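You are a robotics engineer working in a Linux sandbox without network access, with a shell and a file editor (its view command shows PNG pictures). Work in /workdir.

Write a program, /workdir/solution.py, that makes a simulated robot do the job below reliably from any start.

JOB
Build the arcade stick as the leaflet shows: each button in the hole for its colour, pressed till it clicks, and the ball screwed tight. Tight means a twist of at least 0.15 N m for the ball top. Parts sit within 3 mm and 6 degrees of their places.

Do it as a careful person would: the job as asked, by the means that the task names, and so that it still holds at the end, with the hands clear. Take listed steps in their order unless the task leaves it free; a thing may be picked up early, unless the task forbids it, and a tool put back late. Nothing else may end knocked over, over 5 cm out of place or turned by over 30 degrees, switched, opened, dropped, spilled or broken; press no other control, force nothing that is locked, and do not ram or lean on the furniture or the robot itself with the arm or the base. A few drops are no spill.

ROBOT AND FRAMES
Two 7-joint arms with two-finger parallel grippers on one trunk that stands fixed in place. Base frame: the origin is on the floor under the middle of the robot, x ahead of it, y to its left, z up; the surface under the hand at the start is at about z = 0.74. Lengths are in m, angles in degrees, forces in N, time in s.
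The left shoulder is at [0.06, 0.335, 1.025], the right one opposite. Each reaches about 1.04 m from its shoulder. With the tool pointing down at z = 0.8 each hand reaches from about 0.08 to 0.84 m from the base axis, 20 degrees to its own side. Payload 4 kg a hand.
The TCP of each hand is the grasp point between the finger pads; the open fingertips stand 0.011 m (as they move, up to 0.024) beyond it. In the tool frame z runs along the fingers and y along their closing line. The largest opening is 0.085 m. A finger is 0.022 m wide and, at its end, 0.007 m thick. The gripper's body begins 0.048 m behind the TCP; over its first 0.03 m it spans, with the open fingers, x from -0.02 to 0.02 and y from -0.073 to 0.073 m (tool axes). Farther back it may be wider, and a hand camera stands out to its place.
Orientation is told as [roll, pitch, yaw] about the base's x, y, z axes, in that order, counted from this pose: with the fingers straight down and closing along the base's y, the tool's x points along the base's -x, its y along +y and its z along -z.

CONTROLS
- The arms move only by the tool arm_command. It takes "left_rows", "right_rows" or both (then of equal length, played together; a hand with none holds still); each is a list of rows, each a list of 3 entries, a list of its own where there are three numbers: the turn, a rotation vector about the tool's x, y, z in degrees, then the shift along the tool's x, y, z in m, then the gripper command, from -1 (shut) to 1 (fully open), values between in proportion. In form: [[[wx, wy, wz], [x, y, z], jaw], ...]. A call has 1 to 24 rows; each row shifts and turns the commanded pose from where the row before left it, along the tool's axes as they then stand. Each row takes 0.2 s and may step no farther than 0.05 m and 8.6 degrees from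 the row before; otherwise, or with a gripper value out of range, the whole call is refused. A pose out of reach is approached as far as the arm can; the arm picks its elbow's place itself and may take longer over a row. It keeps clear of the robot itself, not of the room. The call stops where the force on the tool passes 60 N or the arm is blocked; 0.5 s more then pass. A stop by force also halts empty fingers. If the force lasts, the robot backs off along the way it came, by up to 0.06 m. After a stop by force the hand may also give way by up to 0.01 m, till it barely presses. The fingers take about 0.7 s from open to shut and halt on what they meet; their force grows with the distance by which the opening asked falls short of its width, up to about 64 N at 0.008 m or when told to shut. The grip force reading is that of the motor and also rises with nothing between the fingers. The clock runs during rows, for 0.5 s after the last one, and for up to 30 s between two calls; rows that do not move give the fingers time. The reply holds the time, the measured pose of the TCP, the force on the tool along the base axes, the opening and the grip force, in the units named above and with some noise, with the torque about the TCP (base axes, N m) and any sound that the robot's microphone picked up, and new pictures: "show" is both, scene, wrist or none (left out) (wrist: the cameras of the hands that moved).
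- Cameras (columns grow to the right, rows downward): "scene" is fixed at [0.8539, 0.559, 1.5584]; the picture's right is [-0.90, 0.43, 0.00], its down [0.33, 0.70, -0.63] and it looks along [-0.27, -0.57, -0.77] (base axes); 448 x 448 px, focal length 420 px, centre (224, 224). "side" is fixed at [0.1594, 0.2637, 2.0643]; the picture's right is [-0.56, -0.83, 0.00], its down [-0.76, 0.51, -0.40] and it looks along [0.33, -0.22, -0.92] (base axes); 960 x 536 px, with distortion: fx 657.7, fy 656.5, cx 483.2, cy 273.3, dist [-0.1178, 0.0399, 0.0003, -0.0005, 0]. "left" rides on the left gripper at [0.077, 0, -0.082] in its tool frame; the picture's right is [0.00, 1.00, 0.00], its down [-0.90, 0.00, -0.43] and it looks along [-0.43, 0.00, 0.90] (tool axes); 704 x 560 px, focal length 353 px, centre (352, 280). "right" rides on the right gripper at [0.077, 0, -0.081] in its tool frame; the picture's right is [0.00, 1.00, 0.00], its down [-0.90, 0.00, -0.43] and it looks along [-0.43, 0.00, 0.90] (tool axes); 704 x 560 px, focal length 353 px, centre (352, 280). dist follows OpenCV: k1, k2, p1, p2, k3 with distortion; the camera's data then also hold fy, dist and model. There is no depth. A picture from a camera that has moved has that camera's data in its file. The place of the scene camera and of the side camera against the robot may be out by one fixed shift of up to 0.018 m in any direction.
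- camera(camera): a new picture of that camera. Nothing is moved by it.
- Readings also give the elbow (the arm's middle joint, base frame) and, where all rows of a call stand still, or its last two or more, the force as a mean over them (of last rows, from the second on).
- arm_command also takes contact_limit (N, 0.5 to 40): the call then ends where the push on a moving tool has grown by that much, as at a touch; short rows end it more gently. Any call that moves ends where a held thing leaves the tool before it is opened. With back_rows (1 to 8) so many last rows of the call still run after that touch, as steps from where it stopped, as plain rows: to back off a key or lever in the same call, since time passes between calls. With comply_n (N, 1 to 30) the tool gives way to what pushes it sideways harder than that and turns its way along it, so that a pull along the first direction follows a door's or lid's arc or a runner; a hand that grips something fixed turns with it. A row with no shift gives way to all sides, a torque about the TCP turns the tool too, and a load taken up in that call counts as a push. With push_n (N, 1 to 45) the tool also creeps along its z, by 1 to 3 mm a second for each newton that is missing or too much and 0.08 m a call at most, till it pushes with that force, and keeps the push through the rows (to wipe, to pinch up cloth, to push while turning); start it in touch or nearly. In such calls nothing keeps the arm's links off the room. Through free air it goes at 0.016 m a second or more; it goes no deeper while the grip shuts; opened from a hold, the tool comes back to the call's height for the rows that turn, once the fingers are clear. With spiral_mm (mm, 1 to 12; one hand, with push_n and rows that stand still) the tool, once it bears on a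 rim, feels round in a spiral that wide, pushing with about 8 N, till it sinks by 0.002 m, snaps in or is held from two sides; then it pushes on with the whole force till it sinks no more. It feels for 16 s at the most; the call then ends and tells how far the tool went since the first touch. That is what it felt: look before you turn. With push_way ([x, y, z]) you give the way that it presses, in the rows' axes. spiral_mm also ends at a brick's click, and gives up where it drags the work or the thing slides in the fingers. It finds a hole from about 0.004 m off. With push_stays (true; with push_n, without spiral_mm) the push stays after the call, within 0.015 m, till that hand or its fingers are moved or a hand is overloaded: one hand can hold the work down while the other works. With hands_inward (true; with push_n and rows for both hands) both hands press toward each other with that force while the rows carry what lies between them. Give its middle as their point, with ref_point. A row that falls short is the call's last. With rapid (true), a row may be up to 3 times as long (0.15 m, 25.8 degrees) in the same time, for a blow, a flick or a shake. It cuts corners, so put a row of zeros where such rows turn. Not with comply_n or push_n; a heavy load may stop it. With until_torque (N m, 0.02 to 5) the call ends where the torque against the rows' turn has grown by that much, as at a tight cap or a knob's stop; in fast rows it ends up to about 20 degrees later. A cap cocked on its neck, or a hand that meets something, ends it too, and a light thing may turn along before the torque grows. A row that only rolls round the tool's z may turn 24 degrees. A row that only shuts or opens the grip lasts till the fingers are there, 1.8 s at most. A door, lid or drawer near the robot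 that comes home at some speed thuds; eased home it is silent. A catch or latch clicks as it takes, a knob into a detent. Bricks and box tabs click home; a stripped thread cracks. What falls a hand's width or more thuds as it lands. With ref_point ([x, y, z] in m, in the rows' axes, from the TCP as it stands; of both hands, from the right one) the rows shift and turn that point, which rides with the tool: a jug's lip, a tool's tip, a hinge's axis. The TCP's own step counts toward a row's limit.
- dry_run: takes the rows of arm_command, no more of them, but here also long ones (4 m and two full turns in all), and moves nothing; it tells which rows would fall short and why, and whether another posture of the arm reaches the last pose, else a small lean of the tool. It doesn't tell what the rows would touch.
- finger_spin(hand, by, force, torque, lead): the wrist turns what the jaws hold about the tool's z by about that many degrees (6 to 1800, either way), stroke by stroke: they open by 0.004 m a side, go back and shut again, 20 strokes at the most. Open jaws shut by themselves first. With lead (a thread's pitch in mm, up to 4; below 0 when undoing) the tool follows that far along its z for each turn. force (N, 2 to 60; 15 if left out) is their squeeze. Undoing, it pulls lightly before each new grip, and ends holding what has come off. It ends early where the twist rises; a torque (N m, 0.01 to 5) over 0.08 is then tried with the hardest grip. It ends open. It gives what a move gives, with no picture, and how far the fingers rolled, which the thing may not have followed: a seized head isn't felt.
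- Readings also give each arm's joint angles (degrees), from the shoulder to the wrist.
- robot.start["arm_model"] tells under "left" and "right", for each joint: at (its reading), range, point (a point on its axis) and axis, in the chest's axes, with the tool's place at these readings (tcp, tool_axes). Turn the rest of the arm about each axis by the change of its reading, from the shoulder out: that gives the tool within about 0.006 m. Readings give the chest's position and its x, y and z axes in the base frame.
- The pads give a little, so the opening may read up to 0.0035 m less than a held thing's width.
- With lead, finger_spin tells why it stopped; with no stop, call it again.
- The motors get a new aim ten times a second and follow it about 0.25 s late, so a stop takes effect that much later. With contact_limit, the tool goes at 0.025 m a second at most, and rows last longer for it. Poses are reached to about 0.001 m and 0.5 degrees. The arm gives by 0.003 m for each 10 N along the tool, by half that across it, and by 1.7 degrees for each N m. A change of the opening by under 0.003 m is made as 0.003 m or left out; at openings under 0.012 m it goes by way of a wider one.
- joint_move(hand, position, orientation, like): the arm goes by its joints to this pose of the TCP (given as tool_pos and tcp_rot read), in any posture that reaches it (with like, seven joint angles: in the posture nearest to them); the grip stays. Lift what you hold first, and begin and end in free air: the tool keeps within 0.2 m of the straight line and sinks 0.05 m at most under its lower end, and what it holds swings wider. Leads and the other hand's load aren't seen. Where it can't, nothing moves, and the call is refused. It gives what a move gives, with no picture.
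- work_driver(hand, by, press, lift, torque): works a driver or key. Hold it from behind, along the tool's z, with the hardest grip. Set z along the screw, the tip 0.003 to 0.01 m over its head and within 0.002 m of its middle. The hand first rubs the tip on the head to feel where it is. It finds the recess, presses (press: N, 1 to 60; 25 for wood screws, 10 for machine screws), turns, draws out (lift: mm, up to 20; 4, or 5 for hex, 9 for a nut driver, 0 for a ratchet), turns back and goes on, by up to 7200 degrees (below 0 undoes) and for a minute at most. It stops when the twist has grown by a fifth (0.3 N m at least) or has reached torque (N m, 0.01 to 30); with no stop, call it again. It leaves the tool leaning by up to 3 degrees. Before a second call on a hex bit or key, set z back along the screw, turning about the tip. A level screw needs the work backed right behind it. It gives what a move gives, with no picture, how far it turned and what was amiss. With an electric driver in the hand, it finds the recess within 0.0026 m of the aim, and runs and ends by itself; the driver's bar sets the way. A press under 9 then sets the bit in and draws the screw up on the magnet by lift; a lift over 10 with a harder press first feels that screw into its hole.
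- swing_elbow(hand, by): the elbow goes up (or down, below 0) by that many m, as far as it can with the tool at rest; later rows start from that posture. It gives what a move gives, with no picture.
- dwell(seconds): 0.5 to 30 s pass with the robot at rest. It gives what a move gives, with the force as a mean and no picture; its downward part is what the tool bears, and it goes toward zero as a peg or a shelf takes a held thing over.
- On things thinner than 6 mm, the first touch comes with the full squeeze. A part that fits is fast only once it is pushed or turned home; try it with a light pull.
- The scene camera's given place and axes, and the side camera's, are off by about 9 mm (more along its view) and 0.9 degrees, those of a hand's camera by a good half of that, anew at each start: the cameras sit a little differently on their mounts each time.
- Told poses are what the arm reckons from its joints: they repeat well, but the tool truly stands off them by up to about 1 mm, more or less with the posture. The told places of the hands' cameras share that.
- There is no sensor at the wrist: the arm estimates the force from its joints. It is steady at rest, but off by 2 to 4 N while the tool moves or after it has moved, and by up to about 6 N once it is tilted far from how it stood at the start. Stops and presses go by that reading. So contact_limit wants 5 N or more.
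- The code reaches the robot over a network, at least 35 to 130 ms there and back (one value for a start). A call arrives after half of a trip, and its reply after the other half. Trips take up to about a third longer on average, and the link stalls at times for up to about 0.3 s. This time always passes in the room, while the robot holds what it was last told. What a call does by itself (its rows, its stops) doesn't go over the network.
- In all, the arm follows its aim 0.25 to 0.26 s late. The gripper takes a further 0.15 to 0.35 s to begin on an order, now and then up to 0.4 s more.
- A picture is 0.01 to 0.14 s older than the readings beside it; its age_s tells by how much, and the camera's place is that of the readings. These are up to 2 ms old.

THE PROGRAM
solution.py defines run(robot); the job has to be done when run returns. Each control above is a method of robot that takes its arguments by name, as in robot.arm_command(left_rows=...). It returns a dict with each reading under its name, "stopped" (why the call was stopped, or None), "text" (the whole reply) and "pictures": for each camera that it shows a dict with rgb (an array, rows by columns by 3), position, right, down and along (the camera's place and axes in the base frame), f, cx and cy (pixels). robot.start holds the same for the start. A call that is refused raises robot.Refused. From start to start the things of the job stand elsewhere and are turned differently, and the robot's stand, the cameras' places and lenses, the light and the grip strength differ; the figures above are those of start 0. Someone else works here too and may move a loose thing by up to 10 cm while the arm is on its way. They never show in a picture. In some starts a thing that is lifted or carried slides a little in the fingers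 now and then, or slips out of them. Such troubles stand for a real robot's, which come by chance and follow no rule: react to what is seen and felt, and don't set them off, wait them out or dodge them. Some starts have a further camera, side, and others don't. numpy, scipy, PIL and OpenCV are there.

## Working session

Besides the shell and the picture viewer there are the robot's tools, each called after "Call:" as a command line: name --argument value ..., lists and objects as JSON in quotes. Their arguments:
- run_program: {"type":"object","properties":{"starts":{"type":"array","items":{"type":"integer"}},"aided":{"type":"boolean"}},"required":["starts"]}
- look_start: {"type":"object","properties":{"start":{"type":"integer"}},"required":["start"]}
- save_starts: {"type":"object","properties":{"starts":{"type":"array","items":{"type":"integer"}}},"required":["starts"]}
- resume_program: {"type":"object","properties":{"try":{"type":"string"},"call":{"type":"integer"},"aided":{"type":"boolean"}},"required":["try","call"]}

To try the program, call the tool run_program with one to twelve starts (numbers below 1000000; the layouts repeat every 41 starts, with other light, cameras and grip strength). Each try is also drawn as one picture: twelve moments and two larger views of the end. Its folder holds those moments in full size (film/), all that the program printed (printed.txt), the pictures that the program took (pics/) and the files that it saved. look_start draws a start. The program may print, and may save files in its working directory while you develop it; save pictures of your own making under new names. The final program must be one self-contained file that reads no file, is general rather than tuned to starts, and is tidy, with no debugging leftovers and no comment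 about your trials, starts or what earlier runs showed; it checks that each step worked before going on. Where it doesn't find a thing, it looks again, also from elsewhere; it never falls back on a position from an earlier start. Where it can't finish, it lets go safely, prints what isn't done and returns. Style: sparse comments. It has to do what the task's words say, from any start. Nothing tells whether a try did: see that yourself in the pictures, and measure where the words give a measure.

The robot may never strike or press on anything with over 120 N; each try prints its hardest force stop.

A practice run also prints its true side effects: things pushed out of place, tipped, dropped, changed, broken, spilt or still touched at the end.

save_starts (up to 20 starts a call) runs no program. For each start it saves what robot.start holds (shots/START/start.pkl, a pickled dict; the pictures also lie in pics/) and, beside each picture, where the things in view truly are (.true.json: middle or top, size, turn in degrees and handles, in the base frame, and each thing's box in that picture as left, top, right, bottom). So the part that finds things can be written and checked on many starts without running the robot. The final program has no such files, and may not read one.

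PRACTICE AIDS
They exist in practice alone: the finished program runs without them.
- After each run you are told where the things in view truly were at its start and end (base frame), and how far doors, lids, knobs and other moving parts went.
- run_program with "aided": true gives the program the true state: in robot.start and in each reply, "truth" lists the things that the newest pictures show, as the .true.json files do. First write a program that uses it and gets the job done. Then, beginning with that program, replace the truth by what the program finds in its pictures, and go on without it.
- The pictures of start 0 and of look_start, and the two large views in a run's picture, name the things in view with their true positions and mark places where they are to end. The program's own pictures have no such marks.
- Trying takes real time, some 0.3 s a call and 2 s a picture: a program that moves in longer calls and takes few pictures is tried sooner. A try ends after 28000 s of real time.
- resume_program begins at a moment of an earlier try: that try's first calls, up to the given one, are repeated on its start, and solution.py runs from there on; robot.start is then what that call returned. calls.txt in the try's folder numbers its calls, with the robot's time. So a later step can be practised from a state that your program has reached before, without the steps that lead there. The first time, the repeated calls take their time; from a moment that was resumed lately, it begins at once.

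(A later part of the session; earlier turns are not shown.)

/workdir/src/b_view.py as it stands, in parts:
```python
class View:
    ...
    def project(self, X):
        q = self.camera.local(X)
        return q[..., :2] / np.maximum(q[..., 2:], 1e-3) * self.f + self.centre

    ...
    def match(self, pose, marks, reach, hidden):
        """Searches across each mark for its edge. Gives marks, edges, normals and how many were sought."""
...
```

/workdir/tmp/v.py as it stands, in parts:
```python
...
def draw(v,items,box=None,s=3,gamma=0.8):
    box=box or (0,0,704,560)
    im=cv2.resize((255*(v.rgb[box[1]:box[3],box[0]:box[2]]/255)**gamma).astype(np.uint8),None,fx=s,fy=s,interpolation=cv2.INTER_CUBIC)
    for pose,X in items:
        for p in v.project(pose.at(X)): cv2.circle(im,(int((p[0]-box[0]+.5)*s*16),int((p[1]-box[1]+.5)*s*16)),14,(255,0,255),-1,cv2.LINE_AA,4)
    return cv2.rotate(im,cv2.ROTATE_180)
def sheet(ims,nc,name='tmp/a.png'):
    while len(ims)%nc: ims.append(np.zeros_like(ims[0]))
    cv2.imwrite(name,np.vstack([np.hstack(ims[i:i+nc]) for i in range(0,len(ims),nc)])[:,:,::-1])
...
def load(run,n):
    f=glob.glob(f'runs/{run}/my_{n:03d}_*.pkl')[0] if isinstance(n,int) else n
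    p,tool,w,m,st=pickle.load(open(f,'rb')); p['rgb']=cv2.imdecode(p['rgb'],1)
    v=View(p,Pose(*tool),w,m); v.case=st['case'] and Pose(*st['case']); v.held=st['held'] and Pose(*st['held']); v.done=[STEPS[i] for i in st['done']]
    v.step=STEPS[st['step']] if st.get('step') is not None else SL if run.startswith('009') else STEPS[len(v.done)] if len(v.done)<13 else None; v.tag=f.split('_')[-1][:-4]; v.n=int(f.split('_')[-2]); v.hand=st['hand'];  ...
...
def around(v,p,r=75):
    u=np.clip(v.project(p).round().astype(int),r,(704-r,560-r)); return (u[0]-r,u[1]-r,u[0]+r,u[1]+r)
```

Call:
run_program --starts '[9,10,13,14,15,16,17,18,19,20]'

```text
start 9: the program ran to its end; ended at 710 s after 599 calls; force stops 0; side effects: none; picture: runs/016_start9/film.png
truly, at the start (base frame, m): arcade stick middle [0.612, 0.072, 0.785], turned -158.0 degrees; shaft sleeve middle [0.707, 0.404, 0.757], turned 87.0 degrees; dust washer middle [0.704, 0.344, 0.757], turned 87.0 degrees; arcade button middle [0.716, -0.31, 0.758], turned 60.0 degrees; arcade button middle [0.6, -0.175, 0.758], turned 90.0 degrees; arcade button middle [0.654, -0.227, 0.758], turned -107.0 degrees; arcade button middle [0.6, -0.24, 0.758], turned 90.0 degrees; arcade button middle [0.6, -0.305, 0.758], turned 90.0 degrees; arcade button middle [0.646, -0.277, 0.758], turned 178.0 degrees; arcade button middle [0.665, -0.175, 0.758], turned 90.0 degrees; arcade button middle [0.748, -0.226, 0.758], turned 76.0 degrees; small arcade button middle [0.627, 0.411, 0.758], turned 87.0 degrees; small arcade button middle [0.646, 0.326, 0.758], turned -108.0 degrees; ball top middle [0.666, 0.271, 0.76], turned -25.0 degrees; bottom letter boxes door middle [0.597, -0.556, 1.07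], turned to 0.0 degrees (shut 0.0, open 105.0); button tray middle [0.665, -0.24, 0.744], turned -90.0 degrees
truly, at the end (base frame, m): arcade stick middle [0.612, 0.072, 0.785], turned -158.0 degrees; shaft sleeve middle [0.689, 0.115, 0.808], turned 67.0 degrees; dust washer middle [0.689, 0.116, 0.796], turned 68.0 degrees; arcade button middle [0.617, 0.07, 0.791], turned 94.0 degrees; arcade button middle [0.512, 0.061, 0.791], turned 115.0 degrees; arcade button middle [0.606, 0.107, 0.791], turned -43.0 degrees; arcade button middle [0.522, 0.023, 0.791], turned 118.0 degrees; arcade button middle [0.558, 0.031, 0.791], turned 124.0 degrees; arcade button middle [0.581, 0.082, 0.791], turned -152.0 degrees; arcade button middle [0.547, 0.069, 0.791], turned 117.0 degrees; arcade button middle [0.591, 0.044, 0.791], turned 103.0 degrees; small arcade button middle [0.749, 0.047, 0.791], turned 58.0 degrees; small arcade button middle [0.712, 0.032, 0.791], turned -132.0 degrees; ball top middle [0.689, 0.116, 0.838], turned -64.0 degrees; bottom letter boxes door middle [0.597, -0.556, 1.07], turned to 0.0 degrees (shut 0.0, open 105.0); network plug middle [0.616, -0.388, 0.746], turned 90.0 degrees
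truly, parts that move: bottom letter boxes door turns from 0 (shut) to 105 (open) degrees: 0 at the start, 0 to 0 on the way, 0 at the end

start 10: the program ran to its end; ended at 701 s after 598 calls; force stops 0; side effects: none; picture: runs/016_start10/film.png
truly, at the start (base frame, m): arcade stick middle [0.636, 0.088, 0.785], turned 6.0 degrees; shaft sleeve middle [0.709, 0.401, 0.757], turned 85.0 degrees; dust washer middle [0.704, 0.341, 0.757], turned 85.0 degrees; arcade button middle [0.664, -0.326, 0.758], turned 65.0 degrees; arcade button middle [0.6, -0.175, 0.758], turned 90.0 degrees; arcade button middle [0.735, -0.224, 0.758], turned 44.0 degrees; arcade button middle [0.6, -0.24, 0.758], turned 90.0 degrees; arcade button middle [0.6, -0.305, 0.758], turned 90.0 degrees; arcade button middle [0.665, -0.24, 0.758], turned 90.0 degrees; arcade button middle [0.691, -0.154, 0.758], turned -114.0 degrees; arcade button middle [0.741, -0.299, 0.758], turned 65.0 degrees; small arcade button middle [0.629, 0.411, 0.758], turned 85.0 degrees; small arcade button middle [0.625, 0.355, 0.758], turned 85.0 degrees; ball top middle [0.701, 0.272, 0.76], turned 52.0 degrees; bottom letter boxes door middle [0.597, -0.556, 1.07], turned to 0.0 degrees (shut 0.0, open 105.0); button tray middle [0.665, -0.24, 0.744], turned -90.0 degrees
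truly, at the end (base frame, m): arcade stick middle [0.636, 0.088, 0.785], turned 6.0 degrees; shaft sleeve middle [0.549, 0.067, 0.808], turned 126.0 degrees; dust washer middle [0.55, 0.067, 0.796], turned 64.0 degrees; arcade button middle [0.631, 0.091, 0.791], turned 100.0 degrees; arcade button middle [0.735, 0.072, 0.791], turned 96.0 degrees; arcade button middle [0.631, 0.052, 0.791], turned 58.0 degrees; arcade button middle [0.735, 0.111, 0.791], turned 113.0 degrees; arcade button middle [0.698, 0.113, 0.791], turned 122.0 degrees; arcade button middle [0.663, 0.07, 0.791], turned 104.0 degrees; arcade button middle [0.699, 0.074, 0.791], turned -109.0 degrees; arcade button middle [0.662, 0.109, 0.791], turned 98.0 degrees; small arcade button middle [0.51, 0.149, 0.791], turned 33.0 degrees; small arcade button middle [0.55, 0.153, 0.791], turned 63.0 degrees; ball top middle [0.701, 0.272, 0.76], turned 52.0 degrees; bottom letter boxes door middle [0.597, -0.556, 1.07], turned to 0.0 degrees (shut 0.0, open 105.0); network plug middle [0.616, -0.388, 0.746], turned 90.0 degrees
truly, parts that move: bottom letter boxes door turns from 0 (shut) to 105 (open) degrees: 0 at the start, 0 to 0 on the way, 0 at the end
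The white small button in hole 9: it is no longer where it was.
The black dust washer: the left arm fell short.
The black dust washer: it was not found within reach.
The black dust washer: it was not found within reach.
The black dust washer: it was not found within reach.
Not done: the black dust washer.
Not done: the red ball top.

start 13: the program ran to its end; ended at 621 s after 560 calls; force stops 0; side effects: none; picture: runs/016_start13/film.png
truly, at the start (base frame, m): arcade stick middle [0.651, 0.043, 0.785], turned 165.0 degrees; shaft sleeve middle [0.706, 0.408, 0.757], turned 90.0 degrees; dust washer middle [0.706, 0.348, 0.757], turned 90.0 degrees; arcade button middle [0.741, -0.313, 0.758], turned 176.0 degrees; arcade button middle [0.66, -0.293, 0.758], turned -54.0 degrees; arcade button middle [0.717, -0.17, 0.758], turned 0.0 degrees; arcade button middle [0.6, -0.24, 0.758], turned 90.0 degrees; arcade button middle [0.6, -0.305, 0.758], turned 90.0 degrees; arcade button middle [0.665, -0.24, 0.758], turned 90.0 degrees; arcade button middle [0.665, -0.175, 0.758], turned 90.0 degrees; arcade button middle [0.735, -0.254, 0.758], turned -126.0 degrees; small arcade button middle [0.626, 0.411, 0.758], turned 90.0 degrees; small arcade button middle [0.626, 0.355, 0.758], turned 90.0 degrees; ball top middle [0.678, 0.284, 0.76], turned 176.0 degrees; button tray middle [0.665, -0.24, 0.744], turned -90.0 degrees; network plug middle [0.616, -0.388, 0.746], turned 90.0 degrees
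truly, at the end (base frame, m): arcade stick middle [0.652, 0.045, 0.785], turned 166.0 degrees; shaft sleeve middle [0.74, 0.035, 0.808], turned 64.0 degrees; dust washer middle [0.706, 0.348, 0.757], turned 90.0 degrees; arcade button middle [0.655, 0.04, 0.791], turned -155.0 degrees; arcade button middle [0.564, 0.094, 0.791], turned -17.0 degrees; arcade button middle [0.668, 0.077, 0.791], turned 22.0 degrees; arcade button middle [0.551, 0.058, 0.791], turned 114.0 degrees; arcade button middle [0.584, 0.043, 0.791], turned 116.0 degrees; arcade button middle [0.633, 0.071, 0.791], turned 106.0 degrees; arcade button middle [0.598, 0.08, 0.791], turned 113.0 degrees; arcade button middle [0.619, 0.034, 0.791], turned -94.0 degrees; small arcade button middle [0.748, -0.055, 0.791], turned 44.0 degrees; small arcade button middle [0.71, -0.046, 0.791], turned 52.0 degrees; ball top middle [0.678, 0.284, 0.76], turned 176.0 degrees; bottom letter boxes door middle [0.597, -0.556, 1.07], turned to 0.0 degrees (shut 0.0, open 105.0); network plug middle [0.616, -0.388, 0.746], turned 90.0 degrees
truly, parts that move: bottom letter boxes door turns from 0 (shut) to 105 (open) degrees: 0 at the start, 0 to 0 on the way, 0 at the end
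The yellow button in hole 2: it is no longer where it was.
The black sleeve: the left arm fell short.
The black sleeve: it was not found within reach.
The black sleeve: it was not found within reach.
The black sleeve: it was not found within reach.
Not done: the black sleeve.
Not done: the black dust washer.
Not done: the red ball top.

start 14: the program ran to its end; ended at 777 s after 623 calls; force stops 0; side effects: none; picture: runs/016_start14/film.png
truly, at the start (base frame, m): arcade stick middle [0.727, 0.057, 0.785], turned -87.0 degrees; shaft sleeve middle [0.754, 0.4, 0.757], turned 89.0 degrees; dust washer middle [0.753, 0.34, 0.757], turned 89.0 degrees; arcade button middle [0.715, -0.305, 0.758], turned 90.0 degrees; arcade button middle [0.65, -0.175, 0.758], turned 90.0 degrees; arcade button middle [0.803, -0.151, 0.758], turned 146.0 degrees; arcade button middle [0.788, -0.302, 0.758], turned -46.0 degrees; arcade button middle [0.65, -0.305, 0.758], turned 90.0 degrees; arcade button middle [0.715, -0.24, 0.758], turned 90.0 degrees; arcade button middle [0.713, -0.163, 0.758], turned 60.0 degrees; arcade button middle [0.645, -0.247, 0.758], turned -142.0 degrees; small arcade button middle [0.674, 0.404, 0.758], turned 89.0 degrees; small arcade button middle [0.761, 0.267, 0.758], turned -147.0 degrees; ball top middle [0.686, 0.272, 0.761], turned -92.0 degrees; button tray middle [0.715, -0.24, 0.744], turned -90.0 degrees; network plug middle [0.666, -0.388, 0.746], turned 90.0 degrees
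truly, at the end (base frame, m): arcade stick middle [0.727, 0.057, 0.785], turned -87.0 degrees; shaft sleeve middle [0.709, 0.144, 0.808], turned 59.0 degrees; dust washer middle [0.709, 0.143, 0.796], turned 75.0 degrees; arcade button middle [0.731, 0.061, 0.791], turned 118.0 degrees; arcade button middle [0.705, -0.042, 0.791], turned 47.0 degrees; arcade button middle [0.691, 0.063, 0.791], turned 165.0 degrees; arcade button middle [0.707, 0.03, 0.791], turned -38.0 degrees; arcade button middle [0.748, -0.007, 0.791], turned 72.0 degrees; arcade button middle [0.744, -0.044, 0.791], turned 58.0 degrees; arcade button middle [0.709, -0.006, 0.791], turned 20.0 degrees; arcade button middle [0.746, 0.029, 0.791], turned -149.0 degrees; small arcade button middle [0.794, 0.179, 0.791], turned 71.0 degrees; small arcade button middle [0.796, 0.139, 0.791], turned -152.0 degrees; ball top middle [0.71, 0.144, 0.838], turned -113.0 degrees; bottom letter boxes door middle [0.647, -0.556, 1.07], turned to 0.0 degrees (shut 0.0, open 105.0); network plug middle [0.666, -0.388, 0.746], turned 90.0 degrees
truly, parts that move: bottom letter boxes door turns from 0 (shut) to 105 (open) degrees: 0 at the start, 0 to 0 on the way, 0 at the end

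start 15: the program ran to its end; ended at 115 s after 88 calls; force stops 0; side effects: none; picture: runs/016_start15/film.png
truly, at the start (base frame, m): arcade stick middle [0.615, -0.004, 0.785], turned -169.0 degrees; shaft sleeve middle [0.675, 0.35, 0.757], turned 83.0 degrees; dust washer middle [0.669, 0.291, 0.757], turned 83.0 degrees; arcade button middle [0.609, -0.337, 0.758], turned 142.0 degrees; arcade button middle [0.55, -0.225, 0.758], turned 90.0 degrees; arcade button middle [0.68, -0.225, 0.758], turned 90.0 degrees; arcade button middle [0.55, -0.29, 0.758], turned 90.0 degrees; arcade button middle [0.55, -0.355, 0.758], turned 90.0 degrees; arcade button middle [0.699, -0.301, 0.758], turned 164.0 degrees; arcade button middle [0.615, -0.225, 0.758], turned 90.0 degrees; arcade button middle [0.701, -0.374, 0.758], turned -169.0 degrees; small arcade button middle [0.596, 0.363, 0.758], turned 83.0 degrees; small arcade button middle [0.613, 0.301, 0.758], turned -109.0 degrees; ball top middle [0.586, 0.251, 0.76], turned -112.0 degrees; bottom letter boxes door middle [0.547, -0.606, 1.07], turned to 0.0 degrees (shut 0.0, open 105.0); network plug middle [0.566, -0.438, 0.746], turned 90.0 degrees
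truly, at the end (base frame, m): arcade stick middle [0.615, -0.004, 0.785], turned -169.0 degrees; shaft sleeve middle [0.675, 0.35, 0.757], turned 83.0 degrees; dust washer middle [0.669, 0.291, 0.757], turned 83.0 degrees; arcade button middle [0.609, -0.337, 0.758], turned 142.0 degrees; arcade button middle [0.55, -0.225, 0.758], turned 90.0 degrees; arcade button middle [0.68, -0.225, 0.758], turned 90.0 degrees; arcade button middle [0.55, -0.29, 0.758], turned 90.0 degrees; arcade button middle [0.55, -0.355, 0.758], turned 90.0 degrees; arcade button middle [0.699, -0.301, 0.758], turned 164.0 degrees; arcade button middle [0.615, -0.225, 0.758], turned 90.0 degrees; arcade button middle [0.701, -0.374, 0.758], turned -169.0 degrees; small arcade button middle [0.596, 0.363, 0.758], turned 83.0 degrees; small arcade button middle [0.613, 0.301, 0.758], turned -109.0 degrees; ball top middle [0.586, 0.251, 0.76], turned -112.0 degrees; bottom letter boxes door middle [0.547, -0.606, 1.07], turned to 0.0 degrees (shut 0.0, open 105.0); network plug middle [0.566, -0.438, 0.746], turned 90.0 degrees
truly, parts that move: bottom letter boxes door turns from 0 (shut) to 105 (open) degrees: 0 at the start, 0 to 0 on the way, 0 at the end
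The white small button in hole 9: it is no longer where it was.
The white small button in hole 9: it was not found within reach.
The white small button in hole 9: it is no longer where it was.
The white small button in hole 9: it was not found within reach.
Not done: the white small button in hole 9.
Not done: the orange small button in hole 10.
Not done: the blue button in hole 1.
Not done: the yellow button in hole 2.
Not done: the green button in hole 3.
Not done: the red button in hole 4.
Not done: the green button in hole 5.
Not done: the red button in hole 6.
Not done: the blue button in hole 7.
Not done: the yellow button in hole 8.
Not done: the black sleeve.
Not done: the black dust washer.
Not done: the red ball top.

start 16: the program ran to its end; ended at 720 s after 597 calls; force stops 0; side effects: none; picture: runs/016_start16/film.png
truly, at the start (base frame, m): arcade stick middle [0.569, -0.003, 0.785], turned -157.0 degrees; shaft sleeve middle [0.659, 0.357, 0.757], turned 88.0 degrees; dust washer middle [0.656, 0.298, 0.757], turned 88.0 degrees; arcade button middle [0.693, -0.35, 0.758], turned 114.0 degrees; arcade button middle [0.55, -0.225, 0.758], turned 90.0 degrees; arcade button middle [0.68, -0.225, 0.758], turned 90.0 degrees; arcade button middle [0.55, -0.29, 0.758], turned 90.0 degrees; arcade button middle [0.566, -0.359, 0.758], turned -143.0 degrees; arcade button middle [0.615, -0.29, 0.758], turned 90.0 degrees; arcade button middle [0.615, -0.225, 0.758], turned 90.0 degrees; arcade button middle [0.634, -0.359, 0.758], turned -179.0 degrees; small arcade button middle [0.579, 0.364, 0.758], turned 88.0 degrees; small arcade button middle [0.577, 0.308, 0.758], turned 88.0 degrees; ball top middle [0.581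, 0.254, 0.76], turned -168.0 degrees; button tray middle [0.615, -0.29, 0.744], turned -90.0 degrees; network plug middle [0.566, -0.438, 0.746], turned 90.0 degrees
truly, at the end (base frame, m): arcade stick middle [0.569, -0.003, 0.785], turned -157.0 degrees; shaft sleeve middle [0.646, 0.042, 0.808], turned 61.0 degrees; dust washer middle [0.646, 0.042, 0.796], turned 65.0 degrees; arcade button middle [0.505, -0.008, 0.791], turned 151.0 degrees; arcade button middle [0.55, -0.031, 0.791], turned 111.0 degrees; arcade button middle [0.563, 0.032, 0.791], turned 115.0 degrees; arcade button middle [0.538, 0.006, 0.791], turned 119.0 degrees; arcade button middle [0.517, -0.045, 0.791], turned -109.0 degrees; arcade button middle [0.481, -0.054, 0.791], turned 119.0 degrees; arcade button middle [0.574, -0.005, 0.791], turned 112.0 degrees; arcade button middle [0.469, -0.017, 0.791], turned -136.0 degrees; small arcade button middle [0.707, -0.025, 0.791], turned 53.0 degrees; small arcade button middle [0.67, -0.041, 0.791], turned 53.0 degrees; ball top middle [0.645, 0.042, 0.838], turned 166.0 degrees; bottom letter boxes door middle [0.547, -0.606, 1.07], turned to 0.0 degrees (shut 0.0, open 105.0); network plug middle [0.566, -0.438, 0.746], turned 90.0 degrees
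truly, parts that move: bottom letter boxes door turns from 0 (shut) to 105 (open) degrees: 0 at the start, 0 to 0 on the way, 0 at the end

start 17: the program ran to its end; ended at 889 s after 692 calls; force stops 0; side effects: none; picture: runs/016_start17/film.png
truly, at the start (base frame, m): arcade stick middle [0.655, 0.105, 0.785], turned 25.0 degrees; shaft sleeve middle [0.754, 0.459, 0.757], turned 89.0 degrees; dust washer middle [0.753, 0.399, 0.757], turned 89.0 degrees; arcade button middle [0.733, -0.252, 0.758], turned -71.0 degrees; arcade button middle [0.702, -0.102, 0.758], turned 143.0 degrees; arcade button middle [0.803, -0.11, 0.758], turned -170.0 degrees; arcade button middle [0.65, -0.19, 0.758], turned 90.0 degrees; arcade button middle [0.66, -0.247, 0.758], turned 123.0 degrees; arcade button middle [0.794, -0.274, 0.758], turned 152.0 degrees; arcade button middle [0.727, -0.165, 0.758], turned -72.0 degrees; arcade button middle [0.797, -0.172, 0.758], turned -49.0 degrees; small arcade button middle [0.674, 0.463, 0.758], turned 89.0 degrees; small arcade button middle [0.673, 0.407, 0.758], turned 89.0 degrees; ball top middle [0.678, 0.353, 0.76], turned -161.0 degrees; bottom letter boxes door middle [0.647, -0.506, 1.07], turned to 0.0 degrees (shut 0.0, open 105.0); lever parts tray middle [0.713, 0.405, 0.75], turned -91.0 degrees
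truly, at the end (base frame, m): arcade stick middle [0.655, 0.105, 0.785], turned 25.0 degrees; shaft sleeve middle [0.58, 0.057, 0.808], turned 82.0 degrees; dust washer middle [0.58, 0.057, 0.796], turned 64.0 degrees; arcade button middle [0.649, 0.107, 0.791], turned -44.0 degrees; arcade button middle [0.673, 0.133, 0.791], turned 160.0 degrees; arcade button middle [0.663, 0.07, 0.791], turned 170.0 degrees; arcade button middle [0.741, 0.159, 0.791], turned 111.0 degrees; arcade button middle [0.706, 0.149, 0.791], turned 152.0 degrees; arcade button middle [0.686, 0.096, 0.791], turned -177.0 degrees; arcade button middle [0.719, 0.112, 0.791], turned -76.0 degrees; arcade button middle [0.754, 0.122, 0.791], turned -51.0 degrees; small arcade button middle [0.516, 0.121, 0.791], turned 51.0 degrees; small arcade button middle [0.553, 0.138, 0.791], turned 57.0 degrees; ball top middle [0.58, 0.056, 0.838], turned 145.0 degrees; bottom letter boxes door middle [0.647, -0.506, 1.07], turned to 0.0 degrees (shut 0.0, open 105.0); network plug middle [0.666, -0.338, 0.746], turned 90.0 degrees
truly, parts that move: bottom letter boxes door turns from 0 (shut) to 105 (open) degrees: 0 at the start, 0 to 0 on the way, 0 at the end
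The blue button in hole 1: it is no longer where it was.
The black dust washer: it did not go in.

start 18: the program ran to its end; ended at 159 s after 112 calls; force stops 0; side effects: none; picture: runs/016_start18/film.png
truly, at the start (base frame, m): arcade stick middle [0.638, 0.067, 0.785], turned 162.0 degrees; shaft sleeve middle [0.695, 0.405, 0.757], turned 90.0 degrees; dust washer middle [0.695, 0.345, 0.757], turned 90.0 degrees; arcade button middle [0.698, -0.314, 0.758], turned -17.0 degrees; arcade button middle [0.6, -0.175, 0.758], turned 90.0 degrees; arcade button middle [0.73, -0.175, 0.758], turned 90.0 degrees; arcade button middle [0.6, -0.24, 0.758], turned 90.0 degrees; arcade button middle [0.6, -0.305, 0.758], turned 90.0 degrees; arcade button middle [0.665, -0.24, 0.758], turned 90.0 degrees; arcade button middle [0.665, -0.175, 0.758], turned 90.0 degrees; arcade button middle [0.721, -0.249, 0.758], turned -5.0 degrees; small arcade button middle [0.615, 0.408, 0.758], turned 90.0 degrees; small arcade button middle [0.712, 0.267, 0.758], turned 83.0 degrees; ball top middle [0.622, 0.265, 0.761], turned -180.0 degrees; bottom letter boxes door middle [0.597, -0.556, 1.07], turned to 0.0 degrees (shut 0.0, open 105.0); network plug middle [0.616, -0.388, 0.746], turned 90.0 degrees
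truly, at the end (base frame, m): arcade stick middle [0.638, 0.067, 0.785], turned 162.0 degrees; shaft sleeve middle [0.695, 0.405, 0.757], turned 90.0 degrees; dust washer middle [0.695, 0.345, 0.757], turned 90.0 degrees; arcade button middle [0.698, -0.314, 0.758], turned -17.0 degrees; arcade button middle [0.6, -0.175, 0.758], turned 90.0 degrees; arcade button middle [0.73, -0.175, 0.758], turned 90.0 degrees; arcade button middle [0.6, -0.24, 0.758], turned 90.0 degrees; arcade button middle [0.6, -0.305, 0.758], turned 90.0 degrees; arcade button middle [0.665, -0.24, 0.758], turned 90.0 degrees; arcade button middle [0.665, -0.175, 0.758], turned 90.0 degrees; arcade button middle [0.721, -0.249, 0.758], turned -5.0 degrees; small arcade button middle [0.739, 0.065, 0.808], turned 158.0 degrees; small arcade button middle [0.712, 0.267, 0.758], turned 83.0 degrees; ball top middle [0.622, 0.265, 0.761], turned -180.0 degrees; bottom letter boxes door middle [0.597, -0.556, 1.07], turned to 0.0 degrees (shut 0.0, open 105.0); network plug middle [0.616, -0.388, 0.746], turned 90.0 degrees
truly, parts that move: bottom letter boxes door turns from 0 (shut) to 105 (open) degrees: 0 at the start, 0 to 0 on the way, 0 at the end
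The white small button in hole 9: the left arm was stopped: stopped in row 10 (left hand): the held thing left the tool; the commanded pose is now the measured one.
The white small button in hole 9: it was not found within reach.
The white small button in hole 9: it was not found within reach.
The white small button in hole 9: it was not found within reach.
Not done: the white small button in hole 9.
Not done: the orange small button in hole 10.
Not done: the blue button in hole 1.
Not done: the yellow button in hole 2.
Not done: the green button in hole 3.
Not done: the red button in hole 4.
Not done: the green button in hole 5.
Not done: the red button in hole 6.
Not done: the blue button in hole 7.
Not done: the yellow button in hole 8.
Not done: the black sleeve.
Not done: the black dust washer.
Not done: the red ball top.

start 19: the program ran to its end; ended at 774 s after 605 calls; force stops 0; side effects: none; picture: runs/016_start19/film.png
truly, at the start (base frame, m): arcade stick middle [0.643, -0.033, 0.785], turned 9.0 degrees; shaft sleeve middle [0.705, 0.31, 0.757], turned 97.0 degrees; dust washer middle [0.712, 0.25, 0.757], turned 97.0 degrees; arcade button middle [0.684, -0.427, 0.758], turned 11.0 degrees; arcade button middle [0.6, -0.275, 0.758], turned 90.0 degrees; arcade button middle [0.687, -0.265, 0.758], turned 153.0 degrees; arcade button middle [0.6, -0.34, 0.758], turned 90.0 degrees; arcade button middle [0.6, -0.405, 0.758], turned 90.0 degrees; arcade button middle [0.665, -0.34, 0.758], turned 90.0 degrees; arcade button middle [0.754, -0.394, 0.758], turned 71.0 degrees; arcade button middle [0.73, -0.34, 0.758], turned 90.0 degrees; small arcade button middle [0.625, 0.303, 0.758], turned 97.0 degrees; small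 arcade button middle [0.666, 0.252, 0.758], turned -85.0 degrees; ball top middle [0.684, 0.184, 0.76], turned 19.0 degrees; bottom letter boxes door middle [0.597, -0.656, 1.07], turned to 0.0 degrees (shut 0.0, open 105.0); button tray middle [0.665, -0.34, 0.744], turned -90.0 degrees
truly, at the end (base frame, m): arcade stick middle [0.643, -0.033, 0.785], turned 9.0 degrees; shaft sleeve middle [0.558, -0.06, 0.808], turned 59.0 degrees; dust washer middle [0.557, -0.06, 0.796], turned 66.0 degrees; arcade button middle [0.707, -0.044, 0.791], turned 42.0 degrees; arcade button middle [0.669, -0.011, 0.791], turned 112.0 degrees; arcade button middle [0.704, -0.005, 0.791], turned 173.0 degrees; arcade button middle [0.741, -0.005, 0.791], turned 118.0 degrees; arcade button middle [0.641, -0.069, 0.791], turned 126.0 degrees; arcade button middle [0.671, -0.05, 0.791], turned 116.0 degrees; arcade button middle [0.638, -0.03, 0.791], turned 108.0 degrees; arcade button middle [0.743, -0.044, 0.791], turned 114.0 degrees; small arcade button middle [0.514, 0.02, 0.791], turned 66.0 degrees; small arcade button middle [0.554, 0.027, 0.791], turned -110.0 degrees; ball top middle [0.558, -0.059, 0.838], turned -27.0 degrees; button tray middle [0.665, -0.34, 0.744], turned -90.0 degrees; network plug middle [0.616, -0.488, 0.746], turned 90.0 degrees
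truly, parts that move: bottom letter boxes door turns from 0 (shut) to 105 (open) degrees: 0 at the start, 0 to 0 on the way, 0 at the end

start 20: the program ran to its end; ended at 776 s after 605 calls; force stops 0; side effects: none; picture: runs/016_start20/film.png
truly, at the start (base frame, m): arcade stick middle [0.588, 0.062, 0.785], turned -83.0 degrees; shaft sleeve middle [0.645, 0.405, 0.757], turned 90.0 degrees; dust washer middle [0.645, 0.345, 0.757], turned 90.0 degrees; arcade button middle [0.631, -0.282, 0.758], turned 37.0 degrees; arcade button middle [0.55, -0.175, 0.758], turned 90.0 degrees; arcade button middle [0.689, -0.163, 0.758], turned -70.0 degrees; arcade button middle [0.55, -0.24, 0.758], turned 90.0 degrees; arcade button middle [0.552, -0.327, 0.758], turned -156.0 degrees; arcade button middle [0.696, -0.295, 0.758], turned 7.0 degrees; arcade button middle [0.625, -0.156, 0.758], turned 7.0 degrees; arcade button middle [0.599, -0.223, 0.758], turned 174.0 degrees; small arcade button middle [0.565, 0.408, 0.758], turned 90.0 degrees; small arcade button middle [0.675, 0.286, 0.758], turned 115.0 degrees; ball top middle [0.583, 0.339, 0.76], turned 127.0 degrees; bottom letter boxes door middle [0.547, -0.556, 1.07], turned to 0.0 degrees (shut 0.0, open 105.0); button tray middle [0.615, -0.24, 0.744], turned -90.0 degrees
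truly, at the end (base frame, m): arcade stick middle [0.588, 0.062, 0.785], turned -83.0 degrees; shaft sleeve middle [0.565, 0.148, 0.808], turned 74.0 degrees; dust washer middle [0.564, 0.147, 0.796], turned 71.0 degrees; arcade button middle [0.591, 0.067, 0.791], turned 63.0 degrees; arcade button middle [0.573, -0.037, 0.791], turned 47.0 degrees; arcade button middle [0.552, 0.066, 0.791], turned -44.0 degrees; arcade button middle [0.612, -0.037, 0.791], turned 43.0 degrees; arcade button middle [0.613, 0.0, 0.791], turned 175.0 degrees; arcade button middle [0.57, 0.035, 0.791], turned -57.0 degrees; arcade button middle [0.574, -0.001, 0.791], turned -28.0 degrees; arcade button middle [0.609, 0.036, 0.791], turned 156.0 degrees; small arcade button middle [0.647, 0.188, 0.791], turned 68.0 degrees; small arcade button middle [0.652, 0.149, 0.791], turned 102.0 degrees; ball top middle [0.565, 0.148, 0.838], turned 72.0 degrees; bottom letter boxes door middle [0.547, -0.556, 1.07], turned to 0.0 degrees (shut 0.0, open 105.0); network plug middle [0.566, -0.388, 0.746], turned 90.0 degrees
truly, parts that move: bottom letter boxes door turns from 0 (shut) to 105 (open) degrees: 0 at the start, 0 to 0 on the way, 0 at the end
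```

```bash
cd /workdir; for s in 10 13; do echo "=== $s"; grep -B16 -m1 "fell short" runs/016_start$s/my_log.txt | cut -c1-170; done; echo === 15; head -30 runs/016_start15/my_log.txt | cut -c1-170; echo === 18; grep -B14 -A3 -m1 TROUBLE runs/016_start18/my_log.txt | cut -c1-170
```

```text
=== 10
 look 101 pre
  near [ 0.81 -0.43 -0.00] 1.89
 look 102 pre
  near [ 0.04  0.17 -0.01] 1.90
  both [ 0.19  0.04 -0.42] [0.7022 0.3421 0.7566] 0.90
  grip 37.20 24.30 [0.1, -1.2, -0.6]
 look 103 high
  held [-0.01  0.57 -0.37] [0.03 0.25] 0.81
  track [-0.14  0.11  0.09] 1.00
 look 104 low
  held [-0.01 -0.07  0.35] [ 0.04 -0.08] 0.80
  track [ 0.03 -0.18  0.03] 1.00
  err [ 0.49  0.26 -0.01] lowered False 25.56
 look 105 in
  held [0.0389 0.0002 0.9081] [0.02 3.26] 0.47
  in False lowest 3.87 foot 4.12 [-0.50  1.57  3.51] [-9.7, -3.7, 9.7]
TROUBLE the left arm fell short
=== 13
 look 94 pre
  near [ 0.41 -0.20  0.00] 1.68
 look 95 pre
  near [0.43 0.16 0.00] 1.68
  both [-0.7254 -0.3048  0.9305] [0.7075 0.4080 0.7639] 0.72
  grip 12.50 27.00 [0.1, -0.3, 1.8]
 look 96 high
  held [ 0.03 -0.08  0.42] [-0.05 -0.39] 0.63
  track [ 2.35 -0.51  0.09] 1.00
 look 97 low
  held [ 0.03  0.09 -0.12] [-0.04 -0.13] 0.61
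  track [ 0.12 -0.12 -0.11] 1.00
  err [-0.04  0.21  0.17] lowered False 25.99
 look 98 in
  held [-0.00 -0.06  0.28] [-0.02  0.36] 0.52
  in False lowest 2.00 foot 1.06 [-1.0845  0.0792  0.9996] [-12.9, -8.0, 9.3]
TROUBLE the left arm fell short
=== 15
 look 1 case
case [ 0.6226 -0.0084  0.7986] -168.52 0.96
 look 2 calib
 look 3 calib
 look 4 calib
 look 5 calib
calib [ 0.6155 -0.0049  0.7950] -168.66 0.99 [-0.58 -6.29 -1.26] [0.09 0.75 0.58] [-0.44 -1.03  0.04] 1.00
STEP white small button in hole 9 t 19.30 call 17 look 6
 look 6 survey
  seen bal/red(0.587,0.249)1.99 sle/bla(0.675,0.349)1.89 dus/bla(0.668,0.289)1.77 sma/ora(0.613,0.300)1.58 sma/whi(0.596,0.361)1.25
  plan 2.40 20 22.79 -9.58
 look 7 pre
  near [ 0.34 -0.09  0.00] 1.37
 look 8 pre
TROUBLE it is no longer where it was
STEP white small button in hole 9 t 31.50 call 27 look 9
 look 9 survey
  seen bal/red(0.587,0.249)1.93 sle/bla(0.675,0.349)1.92 dus/bla(0.668,0.289)1.63 sma/ora(0.614,0.300)1.48
 look 10 survey
  seen dus/bla(0.668,0.289)1.94 sle/bla(0.675,0.349)1.91 bal/red(0.588,0.250)1.62 sma/ora(0.615,0.301)1.29 sma/whi(0.597,0.361)1.19
 look 11 survey
  seen sle/bla(0.676,0.349)1.79 dus/bla(0.669,0.289)1.74 bal/red(0.587,0.249)1.66 sma/whi(0.597,0.361)1.40 sma/ora(0.615,0.299)1.32
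 look 12 survey
  seen dus/bla(0.669,0.289)1.93 sle/bla(0.675,0.349)1.81 sma/ora(0.613,0.300)1.38 sma/whi(0.596,0.361)1.30
 look 13 survey
  seen sle/bla(0.675,0.349)1.92 bal/red(0.588,0.249)1.82 dus/bla(0.668,0.290)1.64 sma/ora(0.616,0.300)1.20 sma/whi(0.596,0.362)1.08
 look 14 survey
  seen dus/bla(0.668,0.289)1.94 sle/bla(0.675,0.349)1.68
 look 15 survey
  seen sle/bla(0.674,0.348)1.92 bal/red(0.586,0.249)1.85 dus/bla(0.667,0.289)1.60 sma/ora(0.613,0.300)1.29 sma/whi(0.596,0.361)1.17
=== 18
 look 3 calib
 look 4 calib
 look 5 calib
calib [0.6372 0.0663 0.7950] 161.63 1.00 [-1.06 -1.65  3.43] [-0.04  0.41 -0.38] [ 0.60 -0.69 -0.26] 1.00
STEP white small button in hole 9 t 20.70 call 17 look 6
 look 6 survey
  seen bal/red(0.622,0.264)1.94 sle/bla(0.694,0.405)1.91 dus/bla(0.694,0.345)1.83 sma/ora(0.713,0.267)1.28 sma/whi(0.614,0.408)1.14 sma/ora(0.917,0.566)0.99
  plan 1.44 12 27.52 -9.46
 look 7 pre
  near [-0.15 -0.54  0.00] 1.50
 look 8 pre
  near [ 0.11 -0.12  0.01] 1.51
  both [-0.49 -0.21  0.68] [0.6137 0.4073 0.7642] 0.85
  grip 26.50 26.70 [-2.3, 0.5, 0.7]
TROUBLE the left arm was stopped: stopped in row 10 (left hand): the held thing left the tool; the commanded pose is now the measured one
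STEP white small button in hole 9 t 52.20 call 36 look 9
 look 9 survey
  seen bal/red(0.621,0.264)1.96 sle/bla(0.694,0.405)1.91 dus/bla(0.694,0.344)1.90 sma/ora(0.712,0.267)1.25 sma/ora(0.917,0.566)0.97
```

```bash
cd /workdir && cat > tmp/calls.py <<'E'
import sys,re
run,a,b=sys.argv[1],int(sys.argv[2]),int(sys.argv[3])
for l in open(f'runs/{run}/my_calls.txt'):
    n=int(l.split()[0])
    if a<=n<=b:
        m=re.match(r'(\d+) (\S+) (\w) (\[.*?\]) (\[.*?\]) e (\[.*?\]) F (\[.*?\]) (\[.*?\]) w (\S+) (\S+) (\[.*?\]) (\[.*?\]) (.*)',l)
        g=m.groups(); print(g[0],g[1],g[2],g[3],g[4],'e',g[5],'F',g[6],'w',g[8],g[9],g[10] if len(sys.argv)>4 else '',g[12][:150] if g[12]!='[]' else '')
E
grep -n "STEP" runs/016_start10/my_log.txt | tail -5 | head -2; grep -n STEP runs/016_start13/my_log.txt | tail -4 | head -2; grep -n STEP runs/016_start18/my_log.txt | head -2
```

```text
291:STEP black sleeve t 123.70 call 464 look 93
314:STEP black dust washer t 559.40 call 494 look 100
291:STEP black sleeve t 120.30 call 456 look 93
312:STEP black sleeve t 537.50 call 486 look 99
8:STEP white small button in hole 9 t 20.70 call 17 look 6
19:STEP white small button in hole 9 t 52.20 call 36 look 9
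```

```bash
cd /workdir && python tmp/calls.py 016_start10 514 526; echo; python tmp/calls.py 016_start13 476 487; echo; python tmp/calls.py 016_start18 28 37; grep -B32 -A22 "did not go in" runs/016_start17/my_log.txt | grep -E "held|  in |err|TROUB|grip|both|plan" | cut -c1-140
cat > tmp/q.py <<'E'
exec(open('tmp/v.py').read())
ims=[]
for n in (7,8):
    v=load('016_start15',n); ims.append(draw(v,[],around(v,np.array([0.596,0.362,0.7635]),80),2))
for n in (9,10,11,12,13,14,15,16):
    v=load('016_start18',n); p=np.array([0.739,0.065,0.808]); u=v.project(p)
    if 30<u[0]<670 and 30<u[1]<430: ims.append(draw(v,[],around(v,p,53),3)); ims[-1]=cv2.resize(ims[-1],(320,320))
sheet(ims[:6],3)
E
python tmp/q.py
```

```text
514 583.5 l [0.5484, 0.0663, 0.8596] [-0.1, -0.3, -8.8] e [-0.24 -0.52  0.28] F [1.9, -0.3, -0.9] w 0.0372 24.3  
516 584.5 l [0.5487, 0.0666, 0.8559] [-0.1, -0.3, -8.3] e [ 0.01 -0.05 -0.2 ] F [0.8, 0.2, -0.8] w 0.0372 24.2  
517 585.3 l [0.5489, 0.0669, 0.8538] [-0.1, -0.3, -8.3] e [ 0.2   0.26 -0.3 ] F [0.6, -0.8, 0.6] w 0.0372 24.6  
518 586.2 l [0.5492, 0.0669, 0.8523] [-0.1, -0.3, -8.3] e [ 0.49  0.26 -0.  ] F [1.7, -0.8, -0.7] w 0.0372 24.1  
519 588.2 l [0.5486, 0.0661, 0.8406] [-0.1, -0.3, -8.3] e [-0.16 -0.53 21.6 ] F [0.4, 0.7, -0.4] w 0.0372 24.4  ["stopped in row 7 (left hand): the force on the tool changed by as much as was asked; the commanded pose now lies on the row's line, as far along as 
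520 606.8 l [0.5483, 0.0683, 0.8177] [-0.1, 0.4, -7.6] e [ -0.43   1.62 -22.88] F [-9.8, -3.7, 9.8] w 0.0364 20.2  ['the left tool went since the first touch: [-0.0003, 0.0016, 0.0001]']
521 607.9 l [0.5484, 0.0682, 0.8177] [-0.1, 0.4, -7.6] e [ 0.1 -0.1  0. ] F [-9.7, -3.7, 9.7] w 0.0364 20.8  
523 610.0 l [0.5483, 0.0683, 0.8178] [-0.1, 0.4, -7.6] e [-0.03  0.03  0.1 ] F [1.2, -0.3, -0.4] w 0.0415 0.2  
524 611.4 l [0.553, 0.074, 0.8426] [0.0, -0.1, -7.6] e [ 4.67  5.78 -5.11] F [1.0, -1.5, -0.4] w 0.0415 0.0  
525 612.8 l [0.5538, 0.0734, 0.8836] [0.0, -0.2, -7.6] e [ 0.77 -0.6   0.7 ] F [0.8, -0.2, -2.8] w 0.0415 0.0  
526 614.6 l [0.6214, 0.2784, 0.9344] [-0.3, 0.1, 14.7] e [-0.26  0.99  0.45] F [1.3, -3.0, -1.0] w 0.0852 0.1  

477 509.7 l [0.7386, 0.0337, 0.8731] [-0.1, -7.6, -4.1] e [ 0.12  0.32 -0.02] F [-0.3, 0.8, 0.6] w 0.0122 26.7  
478 510.4 l [0.7385, 0.0338, 0.872] [-0.1, -7.6, -4.1] e [0.06 0.42 0.9 ] F [0.3, 0.2, 0.5] w 0.0122 27.3  
479 511.2 l [0.7384, 0.0336, 0.8695] [-0.1, -7.6, -4.1] e [-0.08  0.23  0.21] F [0.7, 0.3, 0.8] w 0.0122 27.5  
480 513.2 l [0.738, 0.0336, 0.8582] [-0.1, -7.6, -4.1] e [-0.43  0.18 24.13] F [0.0, 0.5, -0.3] w 0.0122 27.2  ["stopped in row 8 (left hand): the force on the tool changed by as much as was asked; the commanded pose now lies on the row's line, as far along as 
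481 532.0 l [0.7373, 0.034, 0.8328] [-1.4, -8.0, -5.1] e [ -1.17   0.57 -25.37] F [-13.1, -7.9, 9.5] w 0.0122 26.9  ['the left tool went since the first touch: [0.0001, 0.0009, -0.0004]']
482 532.9 l [0.7373, 0.034, 0.8328] [-1.4, -8.0, -5.1] e [0. 0. 0.] F [-12.9, -8.0, 9.3] w 0.0122 27.1  
484 535.0 l [0.7374, 0.034, 0.8328] [-1.4, -8.0, -5.1] e [0.1 0.  0. ] F [-1.1, 0.0, -0.6] w 0.0163 0.1  
485 536.3 l [0.7415, 0.0395, 0.8529] [-0.9, -7.9, -4.8] e [ 4.18  5.49 -9.91] F [-1.4, -5.9, -2.1] w 0.0167 2.9  
486 537.5 l [0.7433, 0.0444, 0.8859] [-0.5, -8.1, -4.6] e [1.76 4.94 2.8 ] F [0.0, 0.2, -1.5] w 0.0163 0.1  
487 539.4 l [0.6184, 0.2812, 0.9382] [0.2, -0.4, 14.4] e [-0.11  3.59  3.86] F [1.1, -0.1, -1.5] w 0.0851 0.0  

28 35.0 l [0.6123, 0.4072, 0.7829] [0.0, -12.1, 27.7] e [ 0.01 -0.1  -0.1 ] F [-3.2, -0.5, 0.6] w 0.0347 0.1  
29 36.8 l [0.6121, 0.4075, 0.783] [0.0, -12.1, 27.2] e [-0.19  0.2  -0.  ] F [-2.3, 0.5, 0.7] w 0.0265 26.7  
30 38.2 l [0.6125, 0.4073, 0.8073] [0.0, -12.1, 27.2] e [0.2  0.   0.27] F [-2.1, 1.8, 1.9] w 0.0265 27.5  
31 39.7 l [0.6121, 0.4071, 0.8833] [0.0, -12.1, 27.2] e [-0.22 -0.21  0.41] F [-0.9, 0.6, -1.5] w 0.0265 27.3  
32 42.4 l [0.6989, 0.0601, 0.8828] [0.1, -11.9, -1.3] e [-25.7   99.96  -0.03] F [-0.7, -0.5, -0.7] w 0.0207 0.1  ['stopped in row 10 (left hand): the held thing left the tool; the commanded pose is now the measured one']
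33 44.9 l [0.6118, 0.4072, 0.8826] [-0.4, -11.8, 27.2] e [-0.4  -0.07 -0.27] F [-1.6, -0.2, -1.0] w 0.0207 0.0  
34 49.5 l [0.6122, 0.407, 0.7821] [-0.2, -11.8, 27.7] e [-0.04 -0.3  -0.9 ] F [-1.7, 0.2, 1.5] w 0.0207 0.0  
35 50.8 l [0.6122, 0.4071, 0.7823] [-0.2, -11.8, 27.7] e [-0.04 -0.2  -0.7 ] F [-1.8, 0.2, 1.5] w 0.0309 0.0  
36 52.2 l [0.6121, 0.4076, 0.8132] [-0.2, -11.8, 27.7] e [-0.12  0.31  0.25] F [-1.6, 1.5, -0.3] w 0.0309 0.1  
37 53.6 l [0.612, 0.4077, 0.8825] [-0.2, -11.9, 27.7] e [-0.19  0.43 -0.37] F [0.1, 1.1, 1.2] w 0.0853 0.0  
  grip 37.20 30.30 [-0.3, 0.7, -0.7]
  held [0.0637 0.1088 1.0590] [0.01 1.36] 0.84
  held [ 0.03 -0.23 -0.31] [-0.00 -0.16] 0.82
  err [ 0.28 -0.36  0.30] lowered False 26.93
  held [-0.01  0.02 -0.11] [-0.01  1.18] 0.26
  in False lowest 5.02 foot 22.85 [-0.06  0.67 22.73] [0.8, -0.6, -0.9]
  held [0.01 0.07 0.26] [-0.00  1.01] 0.18
  err [-0.20  0.11 -0.26] lowered False 22.76
  held [-0.01  0.22  0.19] [ 0.00 -0.67] 0.26
  in False lowest 5.61 foot 22.59 [ 0.01  0.18 22.30] [0.0, -1.9, -3.1]
  held [ 0.02 -0.21  0.37] [0.00 0.95] 0.28
  err [-0.10  0.08 -0.16] lowered False 22.99
  held [-0.00  0.22  0.23] [-0.00 -0.14] 0.33
  in False lowest 6.20 foot 22.43 [ 0.51  0.85 22.30] [3.4, -2.7, 2.0]
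  held [-0.02 -0.34 -0.15] [-0.01 -0.99] 0.23
  err [-0.51  1.00 -0.45] lowered False 23.13
  held [ 0.00 -0.11  0.38] [0.01 0.05] 0.23
  in False lowest 6.06 foot 22.49 [ 0.52  0.15 22.31] [0.2, -0.3, -1.3]
TROUBLE it did not go in
  plan 0.00 0 25.23 -8.15
  both [-0.13 -0.19  0.22] [0.7561 0.3989 0.7572] 0.93
  grip 36.40 24.50 [0.2, -0.2, -1.0]
  held [ 0.04 -0.05  0.49] [0.01 1.08] 0.79
  held [0.03 0.08 0.27] [-0.01  0.06] 0.78
  err [-0.27  0.02 -0.47] lowered False 27.38
  held [ 0.02 -0.18  0.52] [-0.00  1.35] 0.58
  in False lowest 4.83 foot 4.36 [-0.90  1.31  4.16] [0.9, -2.2, -0.2]
```

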